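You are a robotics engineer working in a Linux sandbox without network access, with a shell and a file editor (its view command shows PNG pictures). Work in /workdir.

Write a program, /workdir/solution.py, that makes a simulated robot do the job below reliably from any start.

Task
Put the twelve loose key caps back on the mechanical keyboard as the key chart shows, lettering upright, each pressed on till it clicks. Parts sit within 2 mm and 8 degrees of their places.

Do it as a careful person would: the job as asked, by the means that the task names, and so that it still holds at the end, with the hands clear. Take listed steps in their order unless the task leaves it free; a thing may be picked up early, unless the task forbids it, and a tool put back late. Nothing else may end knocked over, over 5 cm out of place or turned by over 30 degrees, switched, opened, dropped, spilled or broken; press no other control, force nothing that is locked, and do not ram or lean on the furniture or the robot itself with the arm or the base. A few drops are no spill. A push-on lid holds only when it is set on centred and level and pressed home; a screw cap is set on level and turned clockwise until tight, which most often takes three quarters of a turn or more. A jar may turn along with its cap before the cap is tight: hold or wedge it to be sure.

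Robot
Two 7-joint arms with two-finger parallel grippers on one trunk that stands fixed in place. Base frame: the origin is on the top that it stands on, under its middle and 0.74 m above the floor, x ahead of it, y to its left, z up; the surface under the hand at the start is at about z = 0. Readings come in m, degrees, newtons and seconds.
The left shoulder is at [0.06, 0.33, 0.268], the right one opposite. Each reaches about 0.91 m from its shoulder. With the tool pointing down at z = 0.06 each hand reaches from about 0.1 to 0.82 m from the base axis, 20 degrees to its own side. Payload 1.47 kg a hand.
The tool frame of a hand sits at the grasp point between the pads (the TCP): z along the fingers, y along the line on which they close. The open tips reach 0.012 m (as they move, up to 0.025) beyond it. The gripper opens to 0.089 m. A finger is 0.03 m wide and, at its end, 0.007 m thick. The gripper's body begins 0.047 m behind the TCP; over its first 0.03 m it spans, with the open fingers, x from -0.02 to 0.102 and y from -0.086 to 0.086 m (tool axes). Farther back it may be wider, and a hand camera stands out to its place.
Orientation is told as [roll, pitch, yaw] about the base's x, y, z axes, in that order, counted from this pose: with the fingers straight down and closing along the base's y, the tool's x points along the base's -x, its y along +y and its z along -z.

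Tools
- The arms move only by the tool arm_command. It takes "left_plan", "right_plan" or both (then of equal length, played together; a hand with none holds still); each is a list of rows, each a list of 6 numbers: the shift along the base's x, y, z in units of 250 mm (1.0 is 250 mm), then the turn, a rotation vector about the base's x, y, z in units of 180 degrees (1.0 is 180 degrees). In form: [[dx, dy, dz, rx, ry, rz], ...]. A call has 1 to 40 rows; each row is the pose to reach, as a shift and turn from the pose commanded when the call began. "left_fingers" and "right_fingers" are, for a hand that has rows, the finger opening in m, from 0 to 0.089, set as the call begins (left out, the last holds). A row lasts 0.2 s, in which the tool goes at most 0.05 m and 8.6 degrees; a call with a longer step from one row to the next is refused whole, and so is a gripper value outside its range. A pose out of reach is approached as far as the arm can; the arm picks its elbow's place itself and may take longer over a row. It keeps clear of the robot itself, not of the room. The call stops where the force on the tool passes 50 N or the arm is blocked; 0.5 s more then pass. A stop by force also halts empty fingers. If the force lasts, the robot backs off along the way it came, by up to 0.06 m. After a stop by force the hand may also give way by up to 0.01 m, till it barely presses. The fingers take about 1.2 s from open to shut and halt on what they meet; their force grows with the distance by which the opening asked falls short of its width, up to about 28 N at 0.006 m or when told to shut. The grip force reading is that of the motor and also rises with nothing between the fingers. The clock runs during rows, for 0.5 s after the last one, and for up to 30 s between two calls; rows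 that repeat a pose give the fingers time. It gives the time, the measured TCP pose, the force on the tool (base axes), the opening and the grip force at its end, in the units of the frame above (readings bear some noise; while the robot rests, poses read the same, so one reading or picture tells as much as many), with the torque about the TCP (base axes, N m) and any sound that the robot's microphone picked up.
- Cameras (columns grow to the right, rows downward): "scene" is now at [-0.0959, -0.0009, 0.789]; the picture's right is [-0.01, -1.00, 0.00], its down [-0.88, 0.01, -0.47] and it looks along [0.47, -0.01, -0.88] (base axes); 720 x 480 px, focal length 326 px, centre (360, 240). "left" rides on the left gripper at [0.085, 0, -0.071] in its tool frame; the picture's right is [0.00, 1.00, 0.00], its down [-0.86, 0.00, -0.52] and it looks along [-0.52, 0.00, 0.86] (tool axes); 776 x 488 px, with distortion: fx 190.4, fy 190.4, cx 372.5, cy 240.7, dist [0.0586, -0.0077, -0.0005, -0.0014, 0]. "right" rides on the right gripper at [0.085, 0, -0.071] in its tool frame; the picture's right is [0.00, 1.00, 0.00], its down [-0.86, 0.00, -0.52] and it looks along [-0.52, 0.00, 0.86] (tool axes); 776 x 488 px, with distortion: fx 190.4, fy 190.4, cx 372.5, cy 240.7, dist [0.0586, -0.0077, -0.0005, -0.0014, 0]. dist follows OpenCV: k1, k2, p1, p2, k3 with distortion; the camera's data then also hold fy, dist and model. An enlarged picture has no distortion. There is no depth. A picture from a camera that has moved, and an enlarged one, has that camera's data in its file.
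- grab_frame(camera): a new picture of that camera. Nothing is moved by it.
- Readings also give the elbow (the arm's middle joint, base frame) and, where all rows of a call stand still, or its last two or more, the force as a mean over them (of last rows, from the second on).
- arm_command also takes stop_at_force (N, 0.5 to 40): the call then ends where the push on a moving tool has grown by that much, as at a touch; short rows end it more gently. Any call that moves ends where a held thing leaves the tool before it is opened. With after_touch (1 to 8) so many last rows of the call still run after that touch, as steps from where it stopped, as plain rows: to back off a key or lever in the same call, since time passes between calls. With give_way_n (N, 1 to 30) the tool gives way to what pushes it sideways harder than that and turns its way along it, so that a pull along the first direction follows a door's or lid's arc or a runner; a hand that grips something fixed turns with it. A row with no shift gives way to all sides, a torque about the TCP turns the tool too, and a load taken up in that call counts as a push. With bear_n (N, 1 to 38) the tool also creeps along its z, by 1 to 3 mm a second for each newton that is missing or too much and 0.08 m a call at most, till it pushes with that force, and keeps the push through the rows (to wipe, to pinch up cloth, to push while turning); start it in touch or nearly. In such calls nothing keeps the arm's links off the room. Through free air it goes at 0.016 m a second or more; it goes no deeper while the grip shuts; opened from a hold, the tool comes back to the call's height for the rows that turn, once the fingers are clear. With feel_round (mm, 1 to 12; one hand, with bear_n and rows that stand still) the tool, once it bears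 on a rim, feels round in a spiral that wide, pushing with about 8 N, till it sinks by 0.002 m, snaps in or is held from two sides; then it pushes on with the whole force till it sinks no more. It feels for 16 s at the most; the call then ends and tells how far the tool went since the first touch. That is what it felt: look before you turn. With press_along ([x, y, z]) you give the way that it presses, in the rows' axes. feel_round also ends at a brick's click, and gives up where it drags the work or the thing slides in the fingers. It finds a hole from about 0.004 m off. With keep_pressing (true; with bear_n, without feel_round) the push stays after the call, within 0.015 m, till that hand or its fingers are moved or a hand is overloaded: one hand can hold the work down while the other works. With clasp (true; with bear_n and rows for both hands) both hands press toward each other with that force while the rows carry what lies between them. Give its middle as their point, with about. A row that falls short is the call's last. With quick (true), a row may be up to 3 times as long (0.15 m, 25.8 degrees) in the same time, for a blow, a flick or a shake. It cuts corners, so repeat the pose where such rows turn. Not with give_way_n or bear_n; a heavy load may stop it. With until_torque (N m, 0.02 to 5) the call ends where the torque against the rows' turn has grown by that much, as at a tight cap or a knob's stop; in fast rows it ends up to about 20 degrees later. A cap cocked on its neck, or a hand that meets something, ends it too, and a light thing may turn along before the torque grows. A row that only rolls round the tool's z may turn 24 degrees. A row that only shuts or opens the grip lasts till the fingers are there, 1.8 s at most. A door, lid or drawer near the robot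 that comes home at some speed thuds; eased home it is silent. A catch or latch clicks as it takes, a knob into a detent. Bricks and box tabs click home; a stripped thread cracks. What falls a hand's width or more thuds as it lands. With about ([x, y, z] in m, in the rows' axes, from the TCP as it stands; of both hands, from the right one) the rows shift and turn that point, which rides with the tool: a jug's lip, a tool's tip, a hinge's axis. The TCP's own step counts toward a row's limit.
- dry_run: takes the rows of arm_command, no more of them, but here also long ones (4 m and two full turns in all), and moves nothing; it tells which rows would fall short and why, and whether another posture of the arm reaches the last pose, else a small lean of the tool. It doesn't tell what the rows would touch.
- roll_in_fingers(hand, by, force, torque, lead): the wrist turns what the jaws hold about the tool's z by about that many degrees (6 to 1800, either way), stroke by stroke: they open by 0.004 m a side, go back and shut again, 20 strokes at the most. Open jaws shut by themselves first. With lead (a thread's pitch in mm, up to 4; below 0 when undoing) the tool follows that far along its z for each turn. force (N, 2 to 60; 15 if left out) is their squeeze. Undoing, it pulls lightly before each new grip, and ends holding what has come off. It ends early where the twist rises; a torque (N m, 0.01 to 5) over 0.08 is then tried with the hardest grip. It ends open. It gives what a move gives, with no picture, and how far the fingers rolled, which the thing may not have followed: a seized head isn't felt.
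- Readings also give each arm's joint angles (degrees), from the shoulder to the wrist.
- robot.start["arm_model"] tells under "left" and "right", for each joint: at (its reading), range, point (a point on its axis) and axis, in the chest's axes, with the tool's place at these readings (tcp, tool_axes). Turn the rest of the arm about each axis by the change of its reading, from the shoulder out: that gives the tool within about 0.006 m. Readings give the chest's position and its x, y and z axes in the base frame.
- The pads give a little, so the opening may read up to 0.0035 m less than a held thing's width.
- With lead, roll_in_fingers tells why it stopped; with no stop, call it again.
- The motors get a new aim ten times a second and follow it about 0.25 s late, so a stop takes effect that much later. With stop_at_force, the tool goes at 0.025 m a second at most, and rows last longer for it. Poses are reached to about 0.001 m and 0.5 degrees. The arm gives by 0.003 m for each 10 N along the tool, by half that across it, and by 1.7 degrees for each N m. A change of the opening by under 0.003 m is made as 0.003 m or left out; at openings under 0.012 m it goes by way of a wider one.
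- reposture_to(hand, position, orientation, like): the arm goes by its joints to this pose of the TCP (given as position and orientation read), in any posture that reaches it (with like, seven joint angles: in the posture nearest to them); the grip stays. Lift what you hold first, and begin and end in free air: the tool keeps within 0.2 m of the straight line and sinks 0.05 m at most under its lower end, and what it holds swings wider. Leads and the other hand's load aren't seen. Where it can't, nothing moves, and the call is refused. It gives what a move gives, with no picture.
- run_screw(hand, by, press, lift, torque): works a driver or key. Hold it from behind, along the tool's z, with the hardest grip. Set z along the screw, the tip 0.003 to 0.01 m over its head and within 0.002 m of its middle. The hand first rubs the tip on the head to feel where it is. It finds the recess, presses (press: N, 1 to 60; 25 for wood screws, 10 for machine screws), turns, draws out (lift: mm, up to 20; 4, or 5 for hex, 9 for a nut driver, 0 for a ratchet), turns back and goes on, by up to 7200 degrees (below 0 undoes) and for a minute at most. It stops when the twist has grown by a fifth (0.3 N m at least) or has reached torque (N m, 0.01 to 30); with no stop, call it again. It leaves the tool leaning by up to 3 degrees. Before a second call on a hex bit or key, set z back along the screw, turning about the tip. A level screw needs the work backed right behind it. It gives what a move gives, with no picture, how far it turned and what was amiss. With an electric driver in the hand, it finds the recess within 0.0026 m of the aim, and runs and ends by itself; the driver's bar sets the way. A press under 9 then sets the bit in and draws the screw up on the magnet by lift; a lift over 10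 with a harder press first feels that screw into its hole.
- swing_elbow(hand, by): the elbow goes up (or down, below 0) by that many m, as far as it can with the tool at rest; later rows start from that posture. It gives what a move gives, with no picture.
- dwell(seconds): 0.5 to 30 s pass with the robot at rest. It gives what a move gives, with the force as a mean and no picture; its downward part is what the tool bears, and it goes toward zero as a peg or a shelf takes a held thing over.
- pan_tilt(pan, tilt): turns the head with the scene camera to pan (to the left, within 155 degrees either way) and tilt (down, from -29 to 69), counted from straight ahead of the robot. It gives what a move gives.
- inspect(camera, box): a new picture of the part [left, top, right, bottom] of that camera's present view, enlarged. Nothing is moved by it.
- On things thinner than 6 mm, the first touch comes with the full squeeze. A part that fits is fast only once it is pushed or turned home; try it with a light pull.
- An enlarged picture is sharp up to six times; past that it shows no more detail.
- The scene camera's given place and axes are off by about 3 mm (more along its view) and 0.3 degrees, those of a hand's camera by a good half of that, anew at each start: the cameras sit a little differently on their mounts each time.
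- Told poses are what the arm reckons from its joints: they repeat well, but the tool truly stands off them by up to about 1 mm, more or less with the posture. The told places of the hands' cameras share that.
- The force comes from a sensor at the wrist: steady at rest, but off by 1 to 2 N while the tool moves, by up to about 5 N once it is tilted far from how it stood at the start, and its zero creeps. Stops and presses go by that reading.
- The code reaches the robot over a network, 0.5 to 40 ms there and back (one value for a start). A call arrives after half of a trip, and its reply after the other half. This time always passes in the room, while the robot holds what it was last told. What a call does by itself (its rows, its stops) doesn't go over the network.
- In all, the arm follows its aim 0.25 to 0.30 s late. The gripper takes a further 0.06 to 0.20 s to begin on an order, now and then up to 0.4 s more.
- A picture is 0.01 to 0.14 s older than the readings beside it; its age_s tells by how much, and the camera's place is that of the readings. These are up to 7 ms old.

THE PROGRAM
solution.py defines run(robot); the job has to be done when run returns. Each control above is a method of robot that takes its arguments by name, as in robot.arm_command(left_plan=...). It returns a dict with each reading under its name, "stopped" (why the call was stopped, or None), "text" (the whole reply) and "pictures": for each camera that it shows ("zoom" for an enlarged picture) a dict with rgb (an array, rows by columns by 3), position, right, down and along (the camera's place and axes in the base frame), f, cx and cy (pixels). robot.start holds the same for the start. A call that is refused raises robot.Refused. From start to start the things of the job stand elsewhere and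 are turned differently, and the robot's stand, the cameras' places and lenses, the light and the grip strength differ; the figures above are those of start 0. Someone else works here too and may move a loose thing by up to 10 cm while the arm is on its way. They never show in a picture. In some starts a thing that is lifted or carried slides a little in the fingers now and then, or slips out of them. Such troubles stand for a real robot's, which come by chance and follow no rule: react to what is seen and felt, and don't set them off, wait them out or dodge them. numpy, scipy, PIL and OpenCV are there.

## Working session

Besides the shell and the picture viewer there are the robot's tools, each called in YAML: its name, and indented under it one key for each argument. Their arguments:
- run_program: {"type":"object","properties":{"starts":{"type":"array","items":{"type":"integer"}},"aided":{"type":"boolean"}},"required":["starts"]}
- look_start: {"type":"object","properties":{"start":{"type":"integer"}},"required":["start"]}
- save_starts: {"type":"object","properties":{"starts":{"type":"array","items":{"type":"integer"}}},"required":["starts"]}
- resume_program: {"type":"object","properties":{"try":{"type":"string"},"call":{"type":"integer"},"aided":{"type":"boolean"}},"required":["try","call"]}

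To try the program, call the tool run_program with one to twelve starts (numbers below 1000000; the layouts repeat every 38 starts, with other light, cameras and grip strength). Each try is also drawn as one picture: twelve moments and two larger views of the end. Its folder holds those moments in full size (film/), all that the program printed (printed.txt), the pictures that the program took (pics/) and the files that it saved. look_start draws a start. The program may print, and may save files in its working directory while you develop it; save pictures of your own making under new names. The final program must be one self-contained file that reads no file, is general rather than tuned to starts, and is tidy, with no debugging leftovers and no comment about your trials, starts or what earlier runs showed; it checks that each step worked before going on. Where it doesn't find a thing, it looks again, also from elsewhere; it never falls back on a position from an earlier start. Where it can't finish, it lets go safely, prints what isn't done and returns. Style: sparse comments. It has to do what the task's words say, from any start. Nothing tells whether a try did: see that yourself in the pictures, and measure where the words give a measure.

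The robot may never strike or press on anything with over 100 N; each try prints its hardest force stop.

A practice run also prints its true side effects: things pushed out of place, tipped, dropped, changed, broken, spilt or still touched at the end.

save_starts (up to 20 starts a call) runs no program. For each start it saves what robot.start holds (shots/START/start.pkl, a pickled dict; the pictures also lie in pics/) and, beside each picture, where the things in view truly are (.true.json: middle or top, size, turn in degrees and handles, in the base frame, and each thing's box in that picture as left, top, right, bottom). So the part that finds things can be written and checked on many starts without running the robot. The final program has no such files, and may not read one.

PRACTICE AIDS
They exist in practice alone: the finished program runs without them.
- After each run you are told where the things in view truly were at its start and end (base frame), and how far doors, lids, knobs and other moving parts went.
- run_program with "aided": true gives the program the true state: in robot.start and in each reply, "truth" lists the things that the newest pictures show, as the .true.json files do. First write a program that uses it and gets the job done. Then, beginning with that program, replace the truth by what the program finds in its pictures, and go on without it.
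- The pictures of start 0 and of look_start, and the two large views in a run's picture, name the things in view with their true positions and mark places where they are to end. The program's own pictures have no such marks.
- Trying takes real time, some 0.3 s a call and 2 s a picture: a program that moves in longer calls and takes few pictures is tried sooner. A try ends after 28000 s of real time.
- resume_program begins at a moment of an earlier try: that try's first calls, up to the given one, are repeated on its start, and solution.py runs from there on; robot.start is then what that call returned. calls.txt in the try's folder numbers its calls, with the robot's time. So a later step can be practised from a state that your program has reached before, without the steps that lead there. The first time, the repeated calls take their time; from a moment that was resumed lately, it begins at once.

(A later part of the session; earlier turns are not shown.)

```bash
cd /workdir && ls && ls runs/042_start72 runs/042_start72/film && cat runs/042_start72/notes.txt | tail -60 && wc -l src/*.py
```

```text
build.sh
dev
pics
runs
shots
solution.py
src
start0
runs/042_start72:
calls.txt
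film
film.png
moves.txt
notes.txt
pics
printed.txt
reads.pkl
solution.py
states.pkl
views.pkl

runs/042_start72/film:
00_0s.png
01_24s.png
02_59s.png
03_81s.png
04_116s.png
05_161s.png
06_224s.png
07_312s.png
08_427s.png
09_500s.png
10_561s.png
11_634s.png
     False [-0.2  0.2  6.1] [ 0.  -0.1  0. ] 0.0161
     False [-0.1  0.4  4. ] [ 0.2 -0.3 -0.3] 0.0161
     False [-0.   0.2  3.3] [ 0.  -0.1  0.1] 0.0161
     False [0.8 0.5 1.9] [-0.6  2.5  2. ] 0.0161
     False [-0.  1.  1.] [-0.3  3.7  2.6] 0.0161
     False [0.2 1.3 0.7] [0.1 3.7 4.1] 0.0161
     True [-0.5  1.3 -1.5] [-2.   1.4  5.6] 0.0161
  on slot 4 0.965 [ 1.2 -0.4  0. ] 0.5
@ 469 t 504.9
F5 0 [ 0.0476 -0.4016  0.    ] -92 0 62 0 0.003 0.034 False right [-36.  30. -53. 145.  16.  82. 159.] 112
  travel right 2 2 off 1.6 t 512.2
  examine 5 0.989 0.092 [ 0.5 -1.   0. ] 0.3
  gripped 0.0 22.1 [-0.6 -3.7  0. ] False
TROUBLE no cap is between the fingers
@ 483 t 522.8 back off
@ 485 t 527.0
  travel right 2 3 off 0.4 t 534.4
  keyboard 0.74 [ 227.  -153.8] -90.4 0.84 [ 227.5 -156. ] -90.6 0.80 [ 227.3 -151.4] -90.5
survey [ 0.2273 -0.1538  0.    ] -90.5327 True [(0, 0.0), (0, 0.0), (0, 0.0), (0, 0.28), (0, 0.37), (0, 0.38), (5, 1.0)]
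@ 501 t 534.4
F5 0 [ 0.0277 -0.401   0.    ] 23 270 62 -30 0 0.034 False right [-44.  30. -53. 145.  14.  82. 159.] 106
TROUBLE stopped (right hand): the force on the tool passed its limit at 143 N (the readings are from after the stop); the commanded pose is now the measured one
@ 506 t 548.8 back off
@ 508 t 551.2
  travel right 5 5 off 0.4 t 560.5
  keyboard 0.74 [ 227.  -153.8] -90.4 0.84 [ 227.5 -155.9] -90.6 0.80 [ 227.5 -151.2] -90.5
survey [ 0.2275 -0.1538  0.    ] -90.4564 True [(0, 0.0), (0, 0.0), (0, 0.0), (0, 0.28), (0, 0.37), (0, 0.38), (5, 1.0)]
@ 521 t 560.5
F5 0 [ 0.0277 -0.401   0.    ] 23 90 -34 -30 0.003 0.034 False right [-52. -38. -60. 169. -32.  76.  22.] 174
  travel right 2 2 off 1.6 t 569.7
  examine 5 0.973 0.071 [ 2.3 -1.5  0. ] 0.2
  gripped 0.0156 26.8 [ 0.3 -0.2 -0.1] False
  in hand w 0.0156
@ 536 t 582.4
  SPLIT @ 536 1 right [-50.0, -40.0, -61.0, 168.0, -33.0, 76.0, 24.0] [-24.0, -28.0, -32.0, 167.0, -34.0, 66.0, -4.0]
  SPLIT @ 537 1 right [-23.0, -28.0, -32.0, 166.0, -34.0, 66.0, -4.0] [3.0, -16.0, -2.0, 165.0, -36.0, 56.0, -32.0]
  travel right 1 1 off 0.4 t 585.8
  put down [ 0.26 -0.43  0.  ] 150.0 [ 0.4 -0.2 -0.2]
@ 544 t 594.6
F5 0 [ 0.26 -0.43  0.  ] 150 0 0 0 0.005 0.03 False right [ -5. -36. -30. 175. -27.  41.  21.] 82
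  travel right 1 1 off 1.2 t 596.5
  examine 5 0.990 0.094 [-1.5 -4.   0. ] 7.7
  gripped 0.0161 27.0 [-0.2  0.3 -0.7] False
  in hand 5 0.961 p [-4.9 -0.1 29.8] r 0.0 w 0.0161
@ 558 t 609.7
  travel right 1 1 off 0.9 t 611.6
  row [5] [ 2.5  1.5 -0. ] -0.0 -90.53
  row [5] [-0.1  0.1 -0. ] -0.0 -90.53
  in hand 5 0.979 p [-5.2 -0.1 29.8] r -0.1 w 0.0161
  seat 5 nb [1] rubbed 0 nudge [0. 0.] True
     False [0.5 0.  9.2] [0. 0. 0.] 0.0161
     False [-0.2  0.   8.1] [ 0.1 -0.2 -0.1] 0.0161
     False [-0.5  0.3  5.9] [ 0.1 -0.2  0. ] 0.0161
     False [ 0.5 -0.1  4.3] [-0.3 -0.7 -0.2] 0.0161
     False [0.4 0.  3.4] [ 0.1 -0.5  0.3] 0.0161
     False [ 0.4 -0.2  1.9] [-2.  -0.5  2.6] 0.0161
     False [-0.2  0.1  0.8] [ 1.3 -0.8  1.4] 0.0161
     True [-0.1 -0.2 -0.3] [ 0.5 -1.5  3.2] 0.0161
  on slot 5 0.983 [-0.4 -0.  -0. ] 0.2
  travel right 1 1 off 0.7 t 634.0
  112 src/p1_geom.py
  372 src/p2_arm.py
  169 src/p3_rig.py
  142 src/p4_legend.py
  156 src/p5_survey.py
   85 src/p6_close.py
  110 src/p7_lost.py
  132 src/p8_plan.py
  617 src/p9_job.py
 1895 total
```

```bash
cd /workdir && cat src/p1_geom.py src/p2_arm.py
```

```text
"""Puts the twelve loose F-row key caps back on the keyboard."""
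import functools
import itertools
from dataclasses import dataclass

import cv2
import numpy as np
from scipy import ndimage
from scipy.optimize import least_squares
from scipy.spatial.transform import Rotation

HANDS = ("left", "right")
OTHER = {"left": "right", "right": "left"}
UP = np.array([0.0, 0.0, 1.0])
TOOL_DOWN = np.diag([-1.0, 1.0, -1.0])
TIP = 0.025  # fingertips beyond the TCP at a cap's width
PAD = 0.03

# Cap axes: x along the lettering, y toward its top, z up, origin in the middle of the rim.
NUMBERS = range(1, 13)
PRINT_KEY = 13  # stands close enough to F12 to count as its neighbour
CAP_WIDTH, TOP_WIDTH, CAP_HEIGHT = 0.0181, 0.0136, 0.0116
UPRIGHT, ON_SIDE, INVERTED = 0, 101, 180  # the tilts at which a cap rests
GRIP_HEIGHT = 0.0055  # fingertips above the rim

# Keyboard axes: x along the rows, y toward the F row, origin under its middle.
PITCH = 0.01905
CASE = np.array([0.362, 0.144, 0.019])
KEY_TOP, STEM_TOP, SLIDER_Z, SEAT_Z = 0.036, 0.029, 0.025, 0.0242
ROW_Y = 0.0541
SLOT_X = (np.array([2.5, 3.5, 4.5, 5.5, 7, 8, 9, 10, 11.5, 12.5, 13.5, 14.5]) - 9.125) * PITCH
CHART = np.array([0.42, 0.143, 0.179])


class Trouble(Exception):
    """A step did not work out."""


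class Slip(Trouble):
    """The held cap left the fingers."""


def turn(axis, degrees):
    return Rotation.from_euler(axis, degrees, degrees=True).as_matrix()


def rotvec(R):
    return Rotation.from_matrix(R).as_rotvec(degrees=True)


def angle(R):
    return np.degrees(np.arccos(np.clip((np.trace(R, axis1=-2, axis2=-1) - 1) / 2, -1, 1)))


def wrap(degrees):
    return (degrees + 180) % 360 - 180


def group(number):
    """Which block of the F row a key belongs to."""
    return min((number - 1) // 4, 2)


def norm(v):
    return np.linalg.norm(v, axis=-1)


@dataclass(eq=False)
class Pose:
    p: np.ndarray
    R: np.ndarray

    @staticmethod
    def flat(x, y, yaw, z=0.0):
        return Pose(np.array([x, y, z], float), turn("z", yaw))

    def __mul__(self, other):
        return Pose(self.p + self.R @ other.p, self.R @ other.R)

    def inverse(self):
        return Pose(-self.R.T @ self.p, self.R.T)

    def world(self, points):
        return np.asarray(points) @ self.R.T + self.p

    def local(self, points):
        return (np.asarray(points) - self.p) @ self.R

    def shifted(self, by):
        return Pose(self.p + by, self.R)

    def near(self, other, distance, degrees):
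        return norm(self.p - other.p) < distance and angle(self.R @ other.R.T) < degrees

    @property
    def yaw(self):
        return np.degrees(np.arctan2(self.R[1, 0], self.R[0, 0]))


def box_distance(points, low, high):
    d = np.maximum(np.asarray(low) - points, points - np.asarray(high))
    return norm(np.maximum(d, 0)) + np.minimum(d.max(-1), 0)


def capsule_distance(points, a, b, radius):
    """Distances (..., points, capsules) from points to the capsules' skins."""
    d = b - a
    length2 = np.maximum((d * d).sum(-1), 1e-9)[..., None, :]
    along = points @ np.swapaxes(d, -1, -2) - (a * d).sum(-1)[..., None, :]
    t = np.clip(along / length2, 0, 1)
    far2 = (points ** 2).sum(-1)[..., None] - 2 * points @ np.swapaxes(a, -1, -2) + (a * a).sum(-1)[..., None, :]
    return np.sqrt(np.maximum(far2 + t * (t * length2 - 2 * along), 0)) - radius


# ---------------------------------------------------------------- the robot's body

# Capsules (link, end, end, radius) from the shoulder, with the right arm stretched upward; the left mirrors it.
ARM_SHAPE = [
    (0, (0, 0, -0.25), (0, 0, -0.06), 0.047),
    (0, (0, 0, -0.285), (0, 0, -0.285), 0.068),
    (0, (-0.085, -0.015, -0.243), (-0.085, 0.015, -0.243), 0.014),
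    (0, (-0.06, -0.015, -0.243), (-0.06, 0.015, -0.243), 0.016),
    (1, (0, -0.012, 0), (0, 0.03, 0), 0.05),
    (2, (0, 0.092, -0.008), (0, 0.092, 0.115), 0.042),
    (2, (0, 0.06, 0.115), (0, 0, 0.115), 0.046),
    (2, (0, 0, 0.115), (0, 0, 0.19), 0.044),
    (3, (0, 0, 0.19), (0.03, 0.03, 0.285), 0.042),
    (3, (0.0525, 0.025, 0.293), (0.0525, -0.04, 0.293), 0.046),
    (4, (0.0525, -0.082, 0.293), (-0.025, -0.082, 0.355), 0.038),
    (4, (-0.025, -0.06, 0.355), (-0.025, 0, 0.355), 0.042),
    (4, (-0.025, 0, 0.355), (-0.025, 0, 0.48), 0.042),
    (5, (-0.025, 0, 0.48), (-0.025, -0.01, 0.52), 0.04),
    (5, (-0.025, -0.035, 0.53), (-0.025, -0.052, 0.635), 0.031),
    (6, (-0.025, 0.008, 0.635), (-0.102, 0.008, 0.635), 0.043),
    (6, (-0.04, 0, 0.65), (-0.101, 0, 0.69), 0.036),
    (6, (-0.101, 0, 0.64), (-0.101, 0, 0.715), 0.038),
]
MAST_SHAPE = [
    ((0, 0, 0), (0, 0, 0.01), 0.055),
    ((0, 0, 0.04), (0, 0, 0.07), 0.04),
    ((-0.08, -0.013, 0.098), (0.06, -0.013, 0.098), 0.016),
    ((-0.08, 0.013, 0.098), (0.06, 0.013, 0.098), 0.016),
    ((-0.005, 0, 0.11), (-0.135, 0, 0.76), 0.022),
]
HEAD_SHAPE = [((-0.13, -0.04, 0.81), (-0.13, 0.04, 0.81), 0.07)]
# The arm's controller keeps the hands this far from the arms' feet and from the mast.
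KEEP_OUT = [((0, 0, 0.035), (0, 0, 0.045), 0.055)] + [
    zone for y in (-0.33, 0.33)
    for zone in (((0.033, y, 0.063), (0.075, y, 0.063), 0.072), ((0.07, y, 0.1), (0.07, y, 0.21), 0.058))]
BEHIND = 0.45  # how far behind the robot an arm may swing
EFFORT = np.array([1.2, 1.2, 1, 1, 0.8, 0.8, 0.35])  # cost of a degree in each joint


def gripper_shape(width):
    """Capsules (end, end, radius) in the tool's axes."""
    half = width / 2
    tip = TIP - 0.055 + np.sqrt(0.055 ** 2 - (half - 0.009) ** 2)
    shape = [
        ((0.005, -0.028, -0.07), (0.005, 0.028, -0.07), 0.025),
        ((0.002, -0.022, -0.098), (0.002, 0.022, -0.098), 0.03),
        ((0, -0.012, -0.127), (0, 0.012, -0.127), 0.036),
        ((-0.011, -0.04, -0.055), (-0.011, 0.04, -0.055), 0.01),
        ((0.021, -0.04, -0.055), (0.021, 0.04, -0.055), 0.01),
        ((0, -0.045, -0.165), (0, -0.045, -0.165), 0.012),
        ((0.092, 0, -0.082), (0.092, 0, -0.082), 0.022),
        ((0.04, 0, -0.12), (0.075, 0, -0.098), 0.009),
    ]
    for s in (-1, 1):
        knuckle = (0, s * (0.05 + 0.33 * width), -0.045)
        for x, y, z, r in ((0.0125, 0.0035, 0.0035, 0.0035), (0.01, 0.007, 0.018, 0.007),
                           (0.01, 0.007, 0.031, 0.007), (0.008, 0.009, 0.046, 0.01)):
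            shape.append(((-x, s * (half + y), tip - z), (x, s * (half + y), tip - z), r))
        shape += [((0, s * (half + 0.02), tip - 0.052), knuckle, 0.007),
                  (knuckle, (0, s * 0.05, -0.066), 0.007),
                  ((-0.045, s * 0.007, -0.091), (-0.045, s * 0.007, -0.107), 0.014)]
    return shape


def stack(shape):
    return [np.array(column, float) for column in zip(*shape)]


def balls_along(a, b, radius):
    """Fills capsules with balls; gives their middles and the capsule of each."""
    counts = np.ceil(norm(b - a) / np.maximum(radius, 0.009)).astype(int) + 1
    return (np.concatenate([np.linspace(*ends) for ends in zip(a, b, counts)]),
            np.repeat(np.arange(len(a)), counts))


class Arm:
    """Kinematics and shape of one arm; joint angles are in degrees, one row per posture."""

    def __init__(self, model, chest):
        points, axes = np.array(model["point"], float), np.array(model["axis"], float)
        axes /= norm(axes)[:, None]
        tool = Pose(np.array(model["tcp"], float), np.array(model["tool_axes"], float).T)
        for j, at in enumerate(model["at"]):
            R = Rotation.from_rotvec(-at * axes[j], degrees=True).as_matrix()
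            back = Pose(points[j] - R @ points[j], R)
            points[j + 1:], axes[j + 1:], tool = back.world(points[j + 1:]), axes[j + 1:] @ R.T, back * tool
        self.points, self.axes = points + chest, axes
        self.tool0 = Pose(tool.p + chest, Rotation.from_matrix(tool.R).as_matrix())
        self.shoulder = self.points[0]
        self.skew = np.array([np.cross(np.eye(3), axis) for axis in axes])
        self.sign = np.where(axes[:, 2] < -0.5, -1.0, 1.0)
        self.low, self.high = np.array(model["range"], float).T
        self.shapes = {}

    def links(self, q):
        q = np.radians(np.atleast_2d(q))[:, :, None, None]
        steps = np.eye(3) + np.sin(q) * self.skew + (1 - np.cos(q)) * (self.skew @ self.skew)
        R, t = np.empty((len(q), 8, 3, 3)), np.zeros((len(q), 8, 3))
        R[:, 0] = np.eye(3)
        for j in range(7):
            R[:, j + 1] = R[:, j] @ steps[:, j]
            t[:, j + 1] = t[:, j] + (R[:, j] - R[:, j + 1]) @ self.points[j]
        return R, t

    def tools(self, q):
        R, t = self.links(q)
        return R[:, 7] @ self.tool0.p + t[:, 7], R[:, 7] @ self.tool0.R

    def tool(self, q):
        p, R = self.tools(q)
        return Pose(p[0], R[0])

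    def solve(self, p, R, q, steps=16, limited=True):
        """Damped least squares from the postures q; gives the results and which of them are there."""
        q = np.array(np.atleast_2d(q), float)
        leeway = np.where(limited, -2, [180, -2] * 3 + [180])
        low, high = self.low - leeway, self.high + leeway
        for _ in range(steps):
            turns, t = self.links(q)
            at, axes_now = turns[:, 7] @ self.tool0.p + t[:, 7], turns[:, 7] @ self.tool0.R
            error = np.hstack([p - at, 0.15 * np.cross(axes_now, R, axis=-2).sum(-1)])
            axes = (turns[:, :7] @ self.axes[..., None])[..., 0]
            pivots = (turns[:, :7] @ self.points[..., None])[..., 0] + t[:, :7]
            J = np.concatenate([np.cross(axes, at[:, None] - pivots), 0.3 * axes], 2)
            J[(q <= low) | (q >= high)] *= 0.05
            step = np.degrees(J @ np.linalg.solve(J.swapaxes(1, 2) @ J + 1e-4 * np.eye(6), error[..., None]))[..., 0]
            step *= 25 / np.maximum(np.abs(step).max(1, keepdims=True), 25)
            q = np.clip(q + step, low, high)
        return q, (norm(error) < 5e-4) & (angle(axes_now.swapaxes(1, 2) @ R) < 1)

    def postures(self, poses, swivels, wrists):
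        """Postures for these tool poses, with the index of the pose that each reaches."""
        index, swivel, wrist = np.array(list(itertools.product(range(len(poses)), swivels, wrists))).T
        p, R = np.array([x.p for x in poses])[index], np.array([x.R for x in poses])[index]
        reach = p - 0.25 * R[:, :, 2] - self.shoulder
        radius = norm(reach[:, :2])
        q = np.zeros((len(p), 7))
        q[:, 0] = wrap(np.degrees(np.arctan2(reach[:, 1], reach[:, 0])) - swivel)
        q[:, 1] = np.interp(radius, [0.2, 0.5, 0.75], [-25, 20, 60])
        q[:, 2] = swivel
        q[:, 3] = np.interp(radius, [0.2, 0.5, 0.75], [175, 120, 50])
        rest = self.links(q * self.sign)[0][:, 4].swapaxes(1, 2) @ R @ self.tool0.R.T
        q[:, 4] = np.degrees(np.arctan2(wrist * rest[:, 1, 2], wrist * rest[:, 0, 2]))
        q[:, 5] = wrist * np.degrees(np.arccos(np.clip(rest[:, 2, 2], -1, 1)))
        q[:, 6] = np.degrees(np.arctan2(wrist * rest[:, 2, 1], -wrist * rest[:, 2, 0]))
        q = self.solve(p, R, q * self.sign, 6, limited=False)[0]
        q[:, ::2] = wrap(q[:, ::2])
        q, there = self.solve(p, R, np.clip(q, self.low + 3, self.high - 3), 10)
        return q[there], index[there]

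    def legs(self, start, goal):
        """Splits a joint move until the tool keeps near a straight line in each part."""
        path = self.tools(np.linspace(start, goal, 11))[0]
        sag = min(path[0, 2], path[-1, 2]) - path[:, 2].min()
        if norm(path - np.linspace(path[0], path[-1], 11)).max() < 0.12 and sag < 0.03:
            return [goal]
        return self.legs(start, (start + goal) / 2) + self.legs((start + goal) / 2, goal)

    def shape(self, width):
        key = round(width, 3)
        if key not in self.shapes:
            link, a, b, radius = stack(ARM_SHAPE)
            hand_a, hand_b, hand_radius = stack(gripper_shape(key))
            link = np.r_[link, [7] * len(hand_a)].astype(int)
            mirror = [1, self.sign[0], 1]
            a = np.r_[a * mirror + self.shoulder, self.tool0.world(hand_a)]
            b = np.r_[b * mirror + self.shoulder, self.tool0.world(hand_b)]
            radius = np.r_[radius, hand_radius]
            self.shapes[key] = link, a, b, radius, *balls_along(a, b, radius)
        return self.shapes[key]

    @staticmethod
    def carry(frames, link, points):
        R, t = frames
        return np.concatenate([points[link == j] @ R[:, j].swapaxes(1, 2) + t[:, j, None] for j in range(8)], 1)

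    def capsules(self, q, width):
        link, a, b, radius, _, _ = self.shape(width)
        frames = self.links(q)
        return self.carry(frames, link, a), self.carry(frames, link, b), radius, link

    def balls(self, q, width):
        link, _, _, radius, middles, owner = self.shape(width)
        return self.carry(self.links(q), link[owner], middles), radius[owner], link[owner]


class Room:
    """What stands on and round the desk."""

    CELL = 0.005
    CORNER = np.array([-0.25, -1.15])
    GRID = (230, 460)
    CLUTTER_HEIGHT = 0.32

    def __init__(self):
        self.desk = self.keyboard = self.chart = self.clutter = None

    def cells(self):
        i, j = np.indices(self.GRID)
        return np.dstack([i * self.CELL + self.CORNER[0], j * self.CELL + self.CORNER[1], np.zeros(self.GRID)])

    def index(self, points):
        ij = np.rint((points[..., :2] - self.CORNER) / self.CELL).astype(int)
        return np.clip(ij[..., 0], 0, self.GRID[0] - 1), np.clip(ij[..., 1], 0, self.GRID[1] - 1)

    def to_keyboard(self, points):
        local = self.keyboard.local(points)
        half = CASE / 2
        return np.minimum(box_distance(local, [-half[0], -half[1], -1], [half[0], half[1], CASE[2]]),
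                          box_distance(local, [-0.174, -0.064, 0], [0.174, 0.064, KEY_TOP]))

    def to_chart(self, points):
        x, y, z = np.moveaxis(np.abs(self.chart.local(points)), -1, 0)
        half, height = CHART[1] / 2, CHART[2]
        face = (y * height + (z - height) * half) / np.hypot(half, height)
        d = np.stack([x - CHART[0] / 2, np.maximum(face, z - height)], -1)
        return norm(np.maximum(d, 0)) + np.minimum(d.max(-1), 0)

    def to_things(self, points):
        d = np.full(points.shape[:-1], 1.0)
        if self.keyboard is not None:
            d = np.minimum(d, self.to_keyboard(points))
        if self.chart is not None:
            d = np.minimum(d, self.to_chart(points) - 0.003)
        return d

    def to_walls(self, points):
        (_, right), (back, left) = self.desk
        return np.minimum(back - points[..., 0], np.minimum(points[..., 1] - right, left - points[..., 1]))

    def on_desk(self, points, margin=0.012):
        inside = (self.to_walls(points) > margin) & (points[..., 0] > self.desk[0, 0] + margin)
        return inside & (self.to_clutter(points) > margin)

    def to_clutter(self, points):
        if self.clutter is None:
            return np.full(points.shape[:-1], 1.0)
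        return np.hypot(self.clutter[self.index(points)], np.maximum(points[..., 2] - self.CLUTTER_HEIGHT, 0))


class Space:
    """Clearances of one arm's postures from the room and from the rest of the robot."""

    def __init__(self, arm, room, width, others, caps=(), laden=False, barred=()):
        self.arm, self.room, self.width, self.laden = arm, room, width, laden
        self.caps, self.barred = np.reshape(caps, (-1, 3)), barred
        a, b, radius, link = arm.capsules(np.zeros(7), width)
        self.fixed = [np.r_[own[link == 0], rest] for own, rest in zip((a[0], b[0], radius), others)]

    def from_room(self, middles, radius, link):
        """Room left by the balls; the fingers may come closer to things than the arm may."""
        finger = radius < 0.0075
        spare = np.where(link < 7, 0.015, np.where(finger, 0.0, 0.003))
        d = np.minimum(self.room.to_things(middles) - spare, self.room.to_walls(middles) - 0.005)
        d = np.minimum(d, np.where(link > 2, self.room.to_clutter(middles) - 0.005, 1))
        d = np.minimum(d, middles[..., 2] + np.where(finger, 0.008, -spare))
        d = np.minimum(d, middles[..., 0] + BEHIND)
        low = middles[..., 2] - radius < 0.05
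        if len(self.caps) and low.any():
            d[low] = np.minimum(d[low], norm(middles[low][:, None] - self.caps).min(1) - 0.012)
        return (d - radius).min(-1)

    def from_body(self, middles, radius, moving=True):
        d = capsule_distance(middles, *self.fixed).min(2) - np.where(radius < 0.0075, 0.002, 0.01)
        if moving:
            d = np.minimum(d, capsule_distance(middles, *stack(KEEP_OUT)).min(2))
        return (d - radius).min(1)

    def gripper(self, poses):
        """The least clearance of the bare gripper at these poses, while its fingers shut."""
        least = np.full(len(poses), np.inf)
        for width in np.arange(self.width, CAP_WIDTH, -0.018):
            a, b, radius = stack(gripper_shape(width) + [((0, 0, -0.16), (0, 0, -0.24), 0.038)])
            middles, owner = balls_along(a, b, radius)
            middles, radius = np.array([pose.world(middles) for pose in poses]), radius[owner]
            least = np.min([least, self.from_room(middles, radius, np.full(len(radius), 7)),
                            self.from_body(middles, radius, width == self.width)], 0)
        return least

    def clearances(self, q):
        """Clearances of these postures: from the room, of the gripper from the body, of the arm from the robot."""
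        middles, radius, link = self.arm.balls(q, self.width)
        room = self.from_room(middles[:, link > 1], radius[link > 1], link[link > 1])
        if self.laden:
            p, R = self.arm.tools(q)
            room = np.minimum(room, self.from_room((p + TIP * R[:, :, 2])[:, None], np.array([0.011]), np.array([7])))
        wrist, upper = (link == 5) | (link == 6), (link > 1) & (link < 5)
        others = [column[4:] for column in self.fixed]
        arm = np.minimum(self.from_body(middles[:, wrist], radius[wrist]),
                         (capsule_distance(middles[:, upper], *others).min(2) - radius[upper]).min(1) - 0.01)
        a, b, thick, part = self.arm.capsules(q, self.width)
        for moving, met in ((link > 4, (part == 1) | (part == 2)), (link == 7, (part == 3) | (part == 4))):
            d = capsule_distance(middles[:, moving], a[:, met], b[:, met], thick[met]).min(2)
            arm = np.minimum(arm, (d - radius[moving]).min(1) - 0.012)
        return np.array([room, self.from_body(middles[:, link == 7], radius[link == 7]), arm])

    def route(self, start, goal):
        """Postures that lead from start to goal in straight, clear joint moves."""
        wanted, ends = 0.018, np.array([start, goal])
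        tight = np.minimum(self.clearances(ends) - 0.002, wanted)
        end_tools = self.arm.tools(ends)[0]

        def clear(q):
            off = norm(self.arm.tools(q)[0][:, None] - end_tools) + 0.001 * np.abs(q[:, None] - ends).max(2)
            needed = np.minimum((tight[:, None] + 0.1 * np.maximum(off - 0.02, 0)).min(2), wanted)
            return (self.clearances(q) >= needed).all(0)

        def advance(a, b):
            """How far the straight move from a to b is clear."""
            line = np.linspace(a, b, int(np.ceil(np.abs(b - a) @ [.4, .4, .25, .25, .1, .1, .1] / 1.2)) + 2)
            for i in range(1, len(line), 12):
                blocked = ~clear(line[i:i + 12])
                if blocked.any():
                    return line[max(i + blocked.argmax() - 2, 0)]
            return b

        path = self.explore(start, goal, advance)
        return path and shorten(path, lambda a, b: advance(a, b) is b)[1:]

    def explore(self, start, goal, advance):
        """Grows a tree of clear moves from each end till the two meet."""
        rng, trees = np.random.default_rng(), ([[start]], [[goal]])

        def grow(tree, target):
            branch = tree[effort(np.array([branch[-1] for branch in tree]), target).argmin()]
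            tip = advance(branch[-1], target)
            if tip is target or effort(tip, branch[-1]) > 2:
                tree.append(branch + [tip])
                return tree[-1]
            return None

        target = start
        for count in range(1200):
            first, second = trees[::(-1) ** count]
            if (branch := grow(first, target)) and (other := grow(second, branch[-1])) and other[-1] is branch[-1]:
                return (branch + other[-2::-1])[::(-1) ** count]
            near = second[rng.integers(len(second))][-1], start + rng.random() * (goal - start)
            target = self.wander(near[rng.integers(2)], min(10 + count / 4, 50), rng)
        return None

    def wander(self, q, scatter, rng):
        """A posture near q, more likely a higher one."""
        if rng.random() < 0.5:
            q = q + rng.normal(0, scatter, 7) - [0, scatter / 2, 0, scatter / 2, 0, 0, 0]
        else:
            tool = self.arm.tool(q)
            away = rng.normal(0, scatter / 500, 3) + (UP - rng.random() * tool.R[:, 2]) * rng.uniform(0, scatter / 100)
            q = self.arm.solve(tool.p + away, tool.R, q, 6)[0][0]
        return np.clip(q, self.arm.low + 4, self.arm.high - 4)


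def effort(a, b):
    return norm((a - b) * EFFORT)


def shorten(path, joined):
    """Cuts corners off a path, where that saves more than a stop costs."""
    rng = np.random.default_rng(0)

    def length(points):
        return (effort(np.array(points[1:]), points[:-1]) + 25).sum()

    for _ in range(80 * (len(path) > 2)):
        cuts = np.sort(rng.uniform(-0.5, len(path) - 0.5, 2).clip(0, len(path) - 1))
        cuts = np.where(rng.random(2) < 0.5, np.rint(cuts), cuts)
        a, b = (np.array([np.interp(cut, range(len(path)), joint) for joint in np.transpose(path)]) for cut in cuts)
        shorter = path[:int(np.ceil(cuts[0]))] + [a, b] + path[int(cuts[1]) + 1:]
        if length(shorter) < length(path) - 1 and joined(a, b):
            path = shorter
    return path
```

```bash
cd /workdir && cat src/p3_rig.py src/p8_plan.py
```

```text
# ---------------------------------------------------------------- the robot's controls

class View:
    """A picture together with its camera."""

    def __init__(self, picture):
        self.rgb = np.ascontiguousarray(picture["rgb"], np.uint8)
        R = Rotation.from_matrix(np.c_[picture["right"], picture["down"], picture["along"]]).as_matrix()
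        self.eye = Pose(np.array(picture["position"], float), R)
        self.focal = np.array([picture["f"], picture.get("fy", picture["f"])])
        self.centre = np.array([picture["cx"], picture["cy"]]) - 0.5
        self.lens = picture.get("dist", np.zeros(5))
        self.size = np.array(self.rgb.shape[1::-1])

    def project(self, points):
        local = self.eye.local(points)
        x, y = np.moveaxis(local[..., :2] / np.maximum(local[..., 2:], 1e-4), -1, 0)
        k1, k2, p1, p2, _ = self.lens
        r2 = np.minimum(x * x + y * y, 5.5)
        bend = 1 + k1 * r2 + k2 * r2 * r2
        bent = np.stack([x * (bend + 2 * p1 * y) + p2 * (r2 + 2 * x * x),
                         y * (bend + 2 * p2 * x) + p1 * (r2 + 2 * y * y)], -1)
        return np.where(local[..., 2:] > 1e-3, bent * self.focal + self.centre, -1e4)

    def shows(self, points, border=2):
        pixels = self.project(points)
        return ((pixels >= border) & (pixels <= self.size - 1 - border)).all(-1)

    def sample(self, points, image=None):
        """The picture's values at a grid of points."""
        pixels = np.clip(self.project(points), -1e4, 1e4).astype(np.float32)
        return cv2.remap(self.rgb if image is None else image, pixels[..., 0], pixels[..., 1], cv2.INTER_LINEAR,
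                         borderMode=cv2.BORDER_REPLICATE)

    def gray(self):
        return self.rgb.mean(2, dtype=np.float32)

    def shade(self, points):
        pixels = np.moveaxis(self.project(points)[..., ::-1], -1, 0)
        return ndimage.map_coordinates(self.gray, pixels, float, order=1, mode="nearest")

    def grain(self, points):
        """The width of a pixel at these points."""
        return self.eye.local(points)[..., 2] / self.focal[0]


class Rig:
    """The robot's controls, in terms of poses."""

    def __init__(self, robot):
        self.robot, self.state = robot, robot.start
        chest = np.array(robot.start["chest position"])
        self.arms = {hand: Arm(robot.start["arm_model"][hand], chest) for hand in HANDS}
        self.aim = {hand: self.pose(hand) for hand in HANDS}
        self.plain = {name: View(picture) for name, picture in robot.start["pictures"].items()}
        self.mounts = {hand: self.pose(hand).inverse() * self.plain[hand].eye for hand in HANDS}

    def pose(self, hand):
        R = Rotation.from_euler("xyz", self.state[hand + "_orientation"], degrees=True).as_matrix()
        return Pose(np.array(self.state[hand + "_position"], float), R @ TOOL_DOWN)

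    def joints(self, hand):
        return np.array(self.state[hand + "_joint angles"], float)

    def width(self, hand):
        return self.state[hand + "_width"]

    def force(self, hand):
        return np.array(self.state[hand + "_force"], float)

    def body(self, other, q):
        """Capsules of the mast and of the other arm in this posture."""
        a, b, radius, _ = self.arms[other].capsules(q, self.width(other))
        return [np.r_[x, y] for x, y in zip((a[0], b[0], radius), stack(MAST_SHAPE + HEAD_SHAPE))]

    def balls(self):
        """The whole robot as balls: middles and radii."""
        a, b, radius = stack(MAST_SHAPE)
        middles, owner = balls_along(a, b, radius)
        parts = [(middles, radius[owner])]
        for hand in HANDS:
            middles, radius, _ = self.arms[hand].balls(self.joints(hand), self.width(hand))
            parts.append((middles[0], radius))
        return [np.concatenate(column) for column in zip(*parts)]

    def move(self, hand, goal, step=0.03, rest=0, fingers=None, **options):
        """Moves the tool in a straight line; tells why it stopped short, if it did."""
        aim = self.aim[hand]
        shift, swing = goal.p - aim.p, rotvec(goal.R @ aim.R.T)
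        count = int(np.clip(np.ceil(max(norm(shift) / step, norm(swing) / 7)), 1, 40 - rest))
        rows = np.minimum(np.arange(1, count + rest + 1) / count, 1)[:, None] * np.r_[shift / 0.25, swing / 180]
        if fingers is not None:
            options[hand + "_fingers"] = fingers
        self.state = self.robot.arm_command(**{hand + "_plan": rows.tolist()}, **options)
        stopped, missed = self.state["stopped"], norm(self.pose(hand).p - goal.p)
        if not stopped and missed > 0.002 and "out of reach" in self.state["text"]:
            stopped = f"the {hand} hand does not reach"
        self.aim[hand] = self.pose(hand) if stopped else goal
        return stopped or (f"the {hand} hand falls short" if missed > 0.022 else None)

    def reaches(self, hand, goal):
        aim = self.aim[hand]
        row = np.r_[(goal.p - aim.p) / 0.25, rotvec(goal.R @ aim.R.T) / 180]
        return "would fall short" not in self.robot.dry_run(**{hand + "_plan": [row.tolist()]})["text"]

    def shift(self, hand, by, **options):
        return self.move(hand, self.aim[hand].shifted(by), **options)

    def grip(self, hand, width):
        self.move(hand, self.aim[hand], rest=2 + int(abs(width - self.width(hand)) / 0.013), fingers=width)

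    def settle(self, hand, goal, within=0.0002):
        """Takes out what is left of the tool's error after a move."""
        for _ in range(3):
            now, aim = self.pose(hand), self.aim[hand]
            if now.near(goal, within, 0.6):
                break
            corrected = Pose(aim.p + goal.p - now.p, goal.R @ now.R.T @ aim.R)
            if norm(corrected.p - goal.p) > 0.004:
                return f"the {hand} hand does not get there"
            if stopped := self.move(hand, corrected, rest=1):
                return stopped
        return None

    def reposture(self, hand, q, goal=None, splits=2):
        """Moves the arm by its joints, in halves where the whole move is refused."""
        goal = goal or self.arms[hand].tool(q)
        orientation = Rotation.from_matrix(goal.R @ TOOL_DOWN).as_euler("xyz", degrees=True)
        try:
            self.state = self.robot.reposture_to(hand=hand, position=goal.p.tolist(),
                                                 orientation=orientation.tolist(), like=q.tolist())
        except self.robot.Refused:
            if not splits:
                return f"the {hand} arm finds no way"
            return (self.reposture(hand, (self.joints(hand) + q) / 2, None, splits - 1)
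                    or self.reposture(hand, q, goal, splits - 1))
        self.aim[hand] = self.pose(hand) if self.state["stopped"] else goal
        return self.state["stopped"]

    def turn_head(self, pan, tilt):
        self.state = self.robot.pan_tilt(pan=float(pan), tilt=float(tilt))
        self.plain["scene"] = self.look("scene")

    def camera(self, name):
        """The plain view's camera as it stands now."""
        if name in HANDS:
            self.plain[name].eye = self.pose(name) * self.mounts[name]
        return self.plain[name]

    def placed(self, name, view):
        if name in HANDS:
            view.eye.p = self.pose(name).world(self.mounts[name].p)
        return view

    def look(self, name):
        return self.placed(name, View(self.robot.grab_frame(camera=name)["pictures"][name]))

    def look_at(self, name, points):
        """An enlarged picture that holds these points."""
        camera = self.camera(name)
        pixels = camera.project(np.reshape(points, (-1, 3)))
        low, high = pixels.min(0), pixels.max(0)
        half = camera.size / 2 * np.clip(((high - low + 8) / camera.size).max(), 1 / 6, 1)
        middle = np.clip((low + high) / 2, half, camera.size - half)
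        box = np.rint(np.r_[middle - half, middle + half]).astype(int).tolist()
        return self.placed(name, View(self.robot.inspect(camera=name, box=box)["pictures"]["zoom"]))


# ---------------------------------------------------------------- planning

OPEN, RELEASE = 0.03, 0.024
STAND_OFF = 0.04
PARK = np.array([0, -20, 0, 75, 0, 125, 0.0])


@dataclass(eq=False)
class Hold:
    hand: str
    number: int  # None unless the cap is upright and was read
    pose: Pose  # as the cap is to be set down, in the tool's axes
    tries: int = 0
    square: bool = False  # fit to be seated


@dataclass(frozen=True)
class Grip:
    """How the tool stands on a cap: turned to a side, leaning about the closing line, off square, off centre."""
    side: float
    lean: float = 0
    skew: float = 0
    offset: float = 0
    opening: float = OPEN
    flips: bool = False

    def tool(self):
        R = turn("z", self.side + self.skew) @ TOOL_DOWN @ turn("y", self.lean)
        if self.flips:
            return Pose(np.array([-self.offset, 0, 0.0016 + PAD / 2 * abs(R[2, 0])]) - TIP * R[:, 2], R)
        if not self.lean:
            return Pose(R[:, 0] * self.offset + UP * (GRIP_HEIGHT + TIP), R)
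        corner = np.array([-PAD / 2 * np.sign(R[2, 0]), 0, TIP])
        outward = R @ (corner * [1, 0, 0]) * [1, 1, 0]
        along, low = (np.interp(abs(self.lean), [10, 25, 45], values) for values in ([0.014, 0.008, 0.004],
                                                                                    [0.003, 0.002, 0.002]))
        return Pose(outward / norm(outward) * (along + self.offset) + UP * low - R @ corner, R)

    @property
    def cost(self):
        return 3 * abs(self.lean) + 4 * abs(self.skew) + 5000 * (self.opening - OPEN) + 20000 * abs(self.offset)


SIDES = (0, 90, 180, 270)
LEANS = (0, -12, 12, -24, 24, -34, 34, 44, 54, 62)
OTHER_GRIPS = [
    [Grip(side) for side in SIDES],
    [Grip(side, lean, skew, offset, 0.034) for side in SIDES for skew in (0, -15, 15, -30, 30)
     for lean, offset in [(lean, 0) for lean in LEANS] + [(0, -0.01), (0, 0.01)]],
    [Grip(side, lean, skew, offset, opening) for side in SIDES for lean in (-24, -34, 44, 54, 62)
     for skew in (0, -15, 15, -30, 30, 45) for offset in (0, 0.003) for opening in (0.034, 0.05, 0.065, 0.08)],
]
# Gripped with one of these and let go with the other, a cap is rolled by a quarter turn.
FLIPS = {48: Grip(0, -34, flips=True), -34: Grip(180, 48, flips=True)}


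def flip_grips(tilt):
    turns, offset = (SIDES, 0) if tilt == INVERTED else ((0,), 0.004)
    return [Grip(side + 180 * (lean < 0), lean, offset=offset, flips=True) for side in turns for lean in FLIPS]


def fishing_grips(foot, seated):
    """(cost, opening, tool pose) for taking a cap off the keyboard, by how much of it comes between the pads."""
    heights = np.arange(0.001, 0.024, 0.001)
    column = (grid(span(0.006, 0.002), span(0.006, 0.002)).reshape(-1, 1, 3) + UP * heights[:, None]).reshape(-1, 3)
    chance = np.exp(-(column[:, 2] / 0.01) ** 2)
    found = []
    for opening, side, lean in itertools.product((0.029, 0.038), range(0, 360, 30), (0, -32, -18, 18, 32, 45)):
        R = turn("z", side) @ TOOL_DOWN @ turn("y", lean)
        ends = grid(span(PAD / 2, 0.0015), span(opening / 2 + 0.007, 0.002))
        edges = ends[:, [0, -1]].reshape(-1, 1, 3) - UP * heights[::2, None]
        swept = np.r_[ends.reshape(-1, 3), edges.reshape(-1, 3)] @ R.T
        tips = foot * [1, 1, 0] + span(0.018, 0.002)[:, None] * turn("z", side)[:, 0]
        tips[:, 2] = (keyboard_heights(swept + tips[:, None], seated) - swept[:, 2]).max(1) + 0.0012
        across, _, beyond = np.moveaxis((foot + column - tips[:, None]) @ R, -1, 0)
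        shares = ((np.abs(across) < PAD / 2) & (beyond < 0)) @ chance / chance.sum()
        costs = -250 * np.log(shares + 1e-6) + 3000 * np.abs(across.mean(1)) + 2 * abs(lean) + 100 * (opening < 0.03)
        found += [(costs[i], opening, Pose(tips[i] - TIP * R[:, 2], R)) for i in np.argsort(costs)[:2]]
    found.sort(key=lambda grip: grip[0])
    return [grip for grip in found[:80] if grip[0] < found[0][0] + 500]


@dataclass(eq=False)
class Visit:
    """A way to bring a hand to one of several poses: by a posture that stands off it."""
    hand: str
    index: int
    goal: Pose
    above: Pose
    q: np.ndarray
    cost: float


def standing_off(pose):
    return pose.shifted(-STAND_OFF * pose.R[:, 2])


def onward_cost(pick, index, seats):
    """The cost of going on from a pick to a seat with the grip of this index; seats is None where none is sought."""
    if seats is None:
        return 0
    return min((seat.cost + effort(pick.q, seat.q) for seat in seats if seat.index == index), default=np.inf)


def visits(hand, space, poses, rise=None, thorough=False):
    """The clear postures for going to these poses in a straight line: along the tool, or down by the rise."""
    arm, aboves = space.arm, [pose.shifted(UP * rise) if rise else standing_off(pose) for pose in poses]
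    open_ones = np.flatnonzero(space.gripper(poses) > -0.0005) if poses else []
    if not len(open_ones):
        return []
    swivels, wrists = ((0, -25, 25, -50, 50, -75, 75, -105, 105), (1, -1)) if thorough else ((0, -30, 30), (1,))
    q, index = arm.postures([poses[i] for i in open_ones], swivels, wrists)
    index = open_ones[index]
    if not len(q):
        return []
    high, there = arm.solve(np.array([aboves[i].p for i in index]), np.array([aboves[i].R for i in index]), q, 8)
    least, most = np.minimum(q, high), np.maximum(q, high)
    travel = np.minimum(least - arm.low, arm.high - most).min(1)
    up_there = space.clearances(high)
    clearances = np.minimum(space.clearances(q), up_there)
    goals = np.array([poses[i].p for i in index])
    failed = sum((np.abs(high - visit.q).max(1) < 20) & (norm(goals - visit.goal.p) < 0.012) for visit in space.barred)
    cost = [4000, 9000, 6000] @ np.maximum([[0.012], [0.012], [0.033]] - clearances, 0)
    cost += 120000 * np.maximum(0.006 - up_there[1], 0) + 300 * failed
    cost += 8 * np.maximum(15 - travel, 0) + 10 * np.maximum((most - least).max(1) - 15, 0)
    cost += 15 * np.maximum(36 - least[:, 3], 0) + 3 * np.maximum(20 - np.abs(q[:, 5]), 0)
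    cost += 2 * np.maximum(np.abs(q[:, [0, 2, 4]]) - 100, 0).sum(1)
    clear = (clearances > [[0.001], [-0.0005], [0.001]]).all(0)
    good = there & clear & (travel > 3) & (least[:, 3] > 22) & (failed < 3)
    return [Visit(hand, index[i], poses[index[i]], aboves[index[i]], high[i], cost[i]) for i in np.flatnonzero(good)]
```

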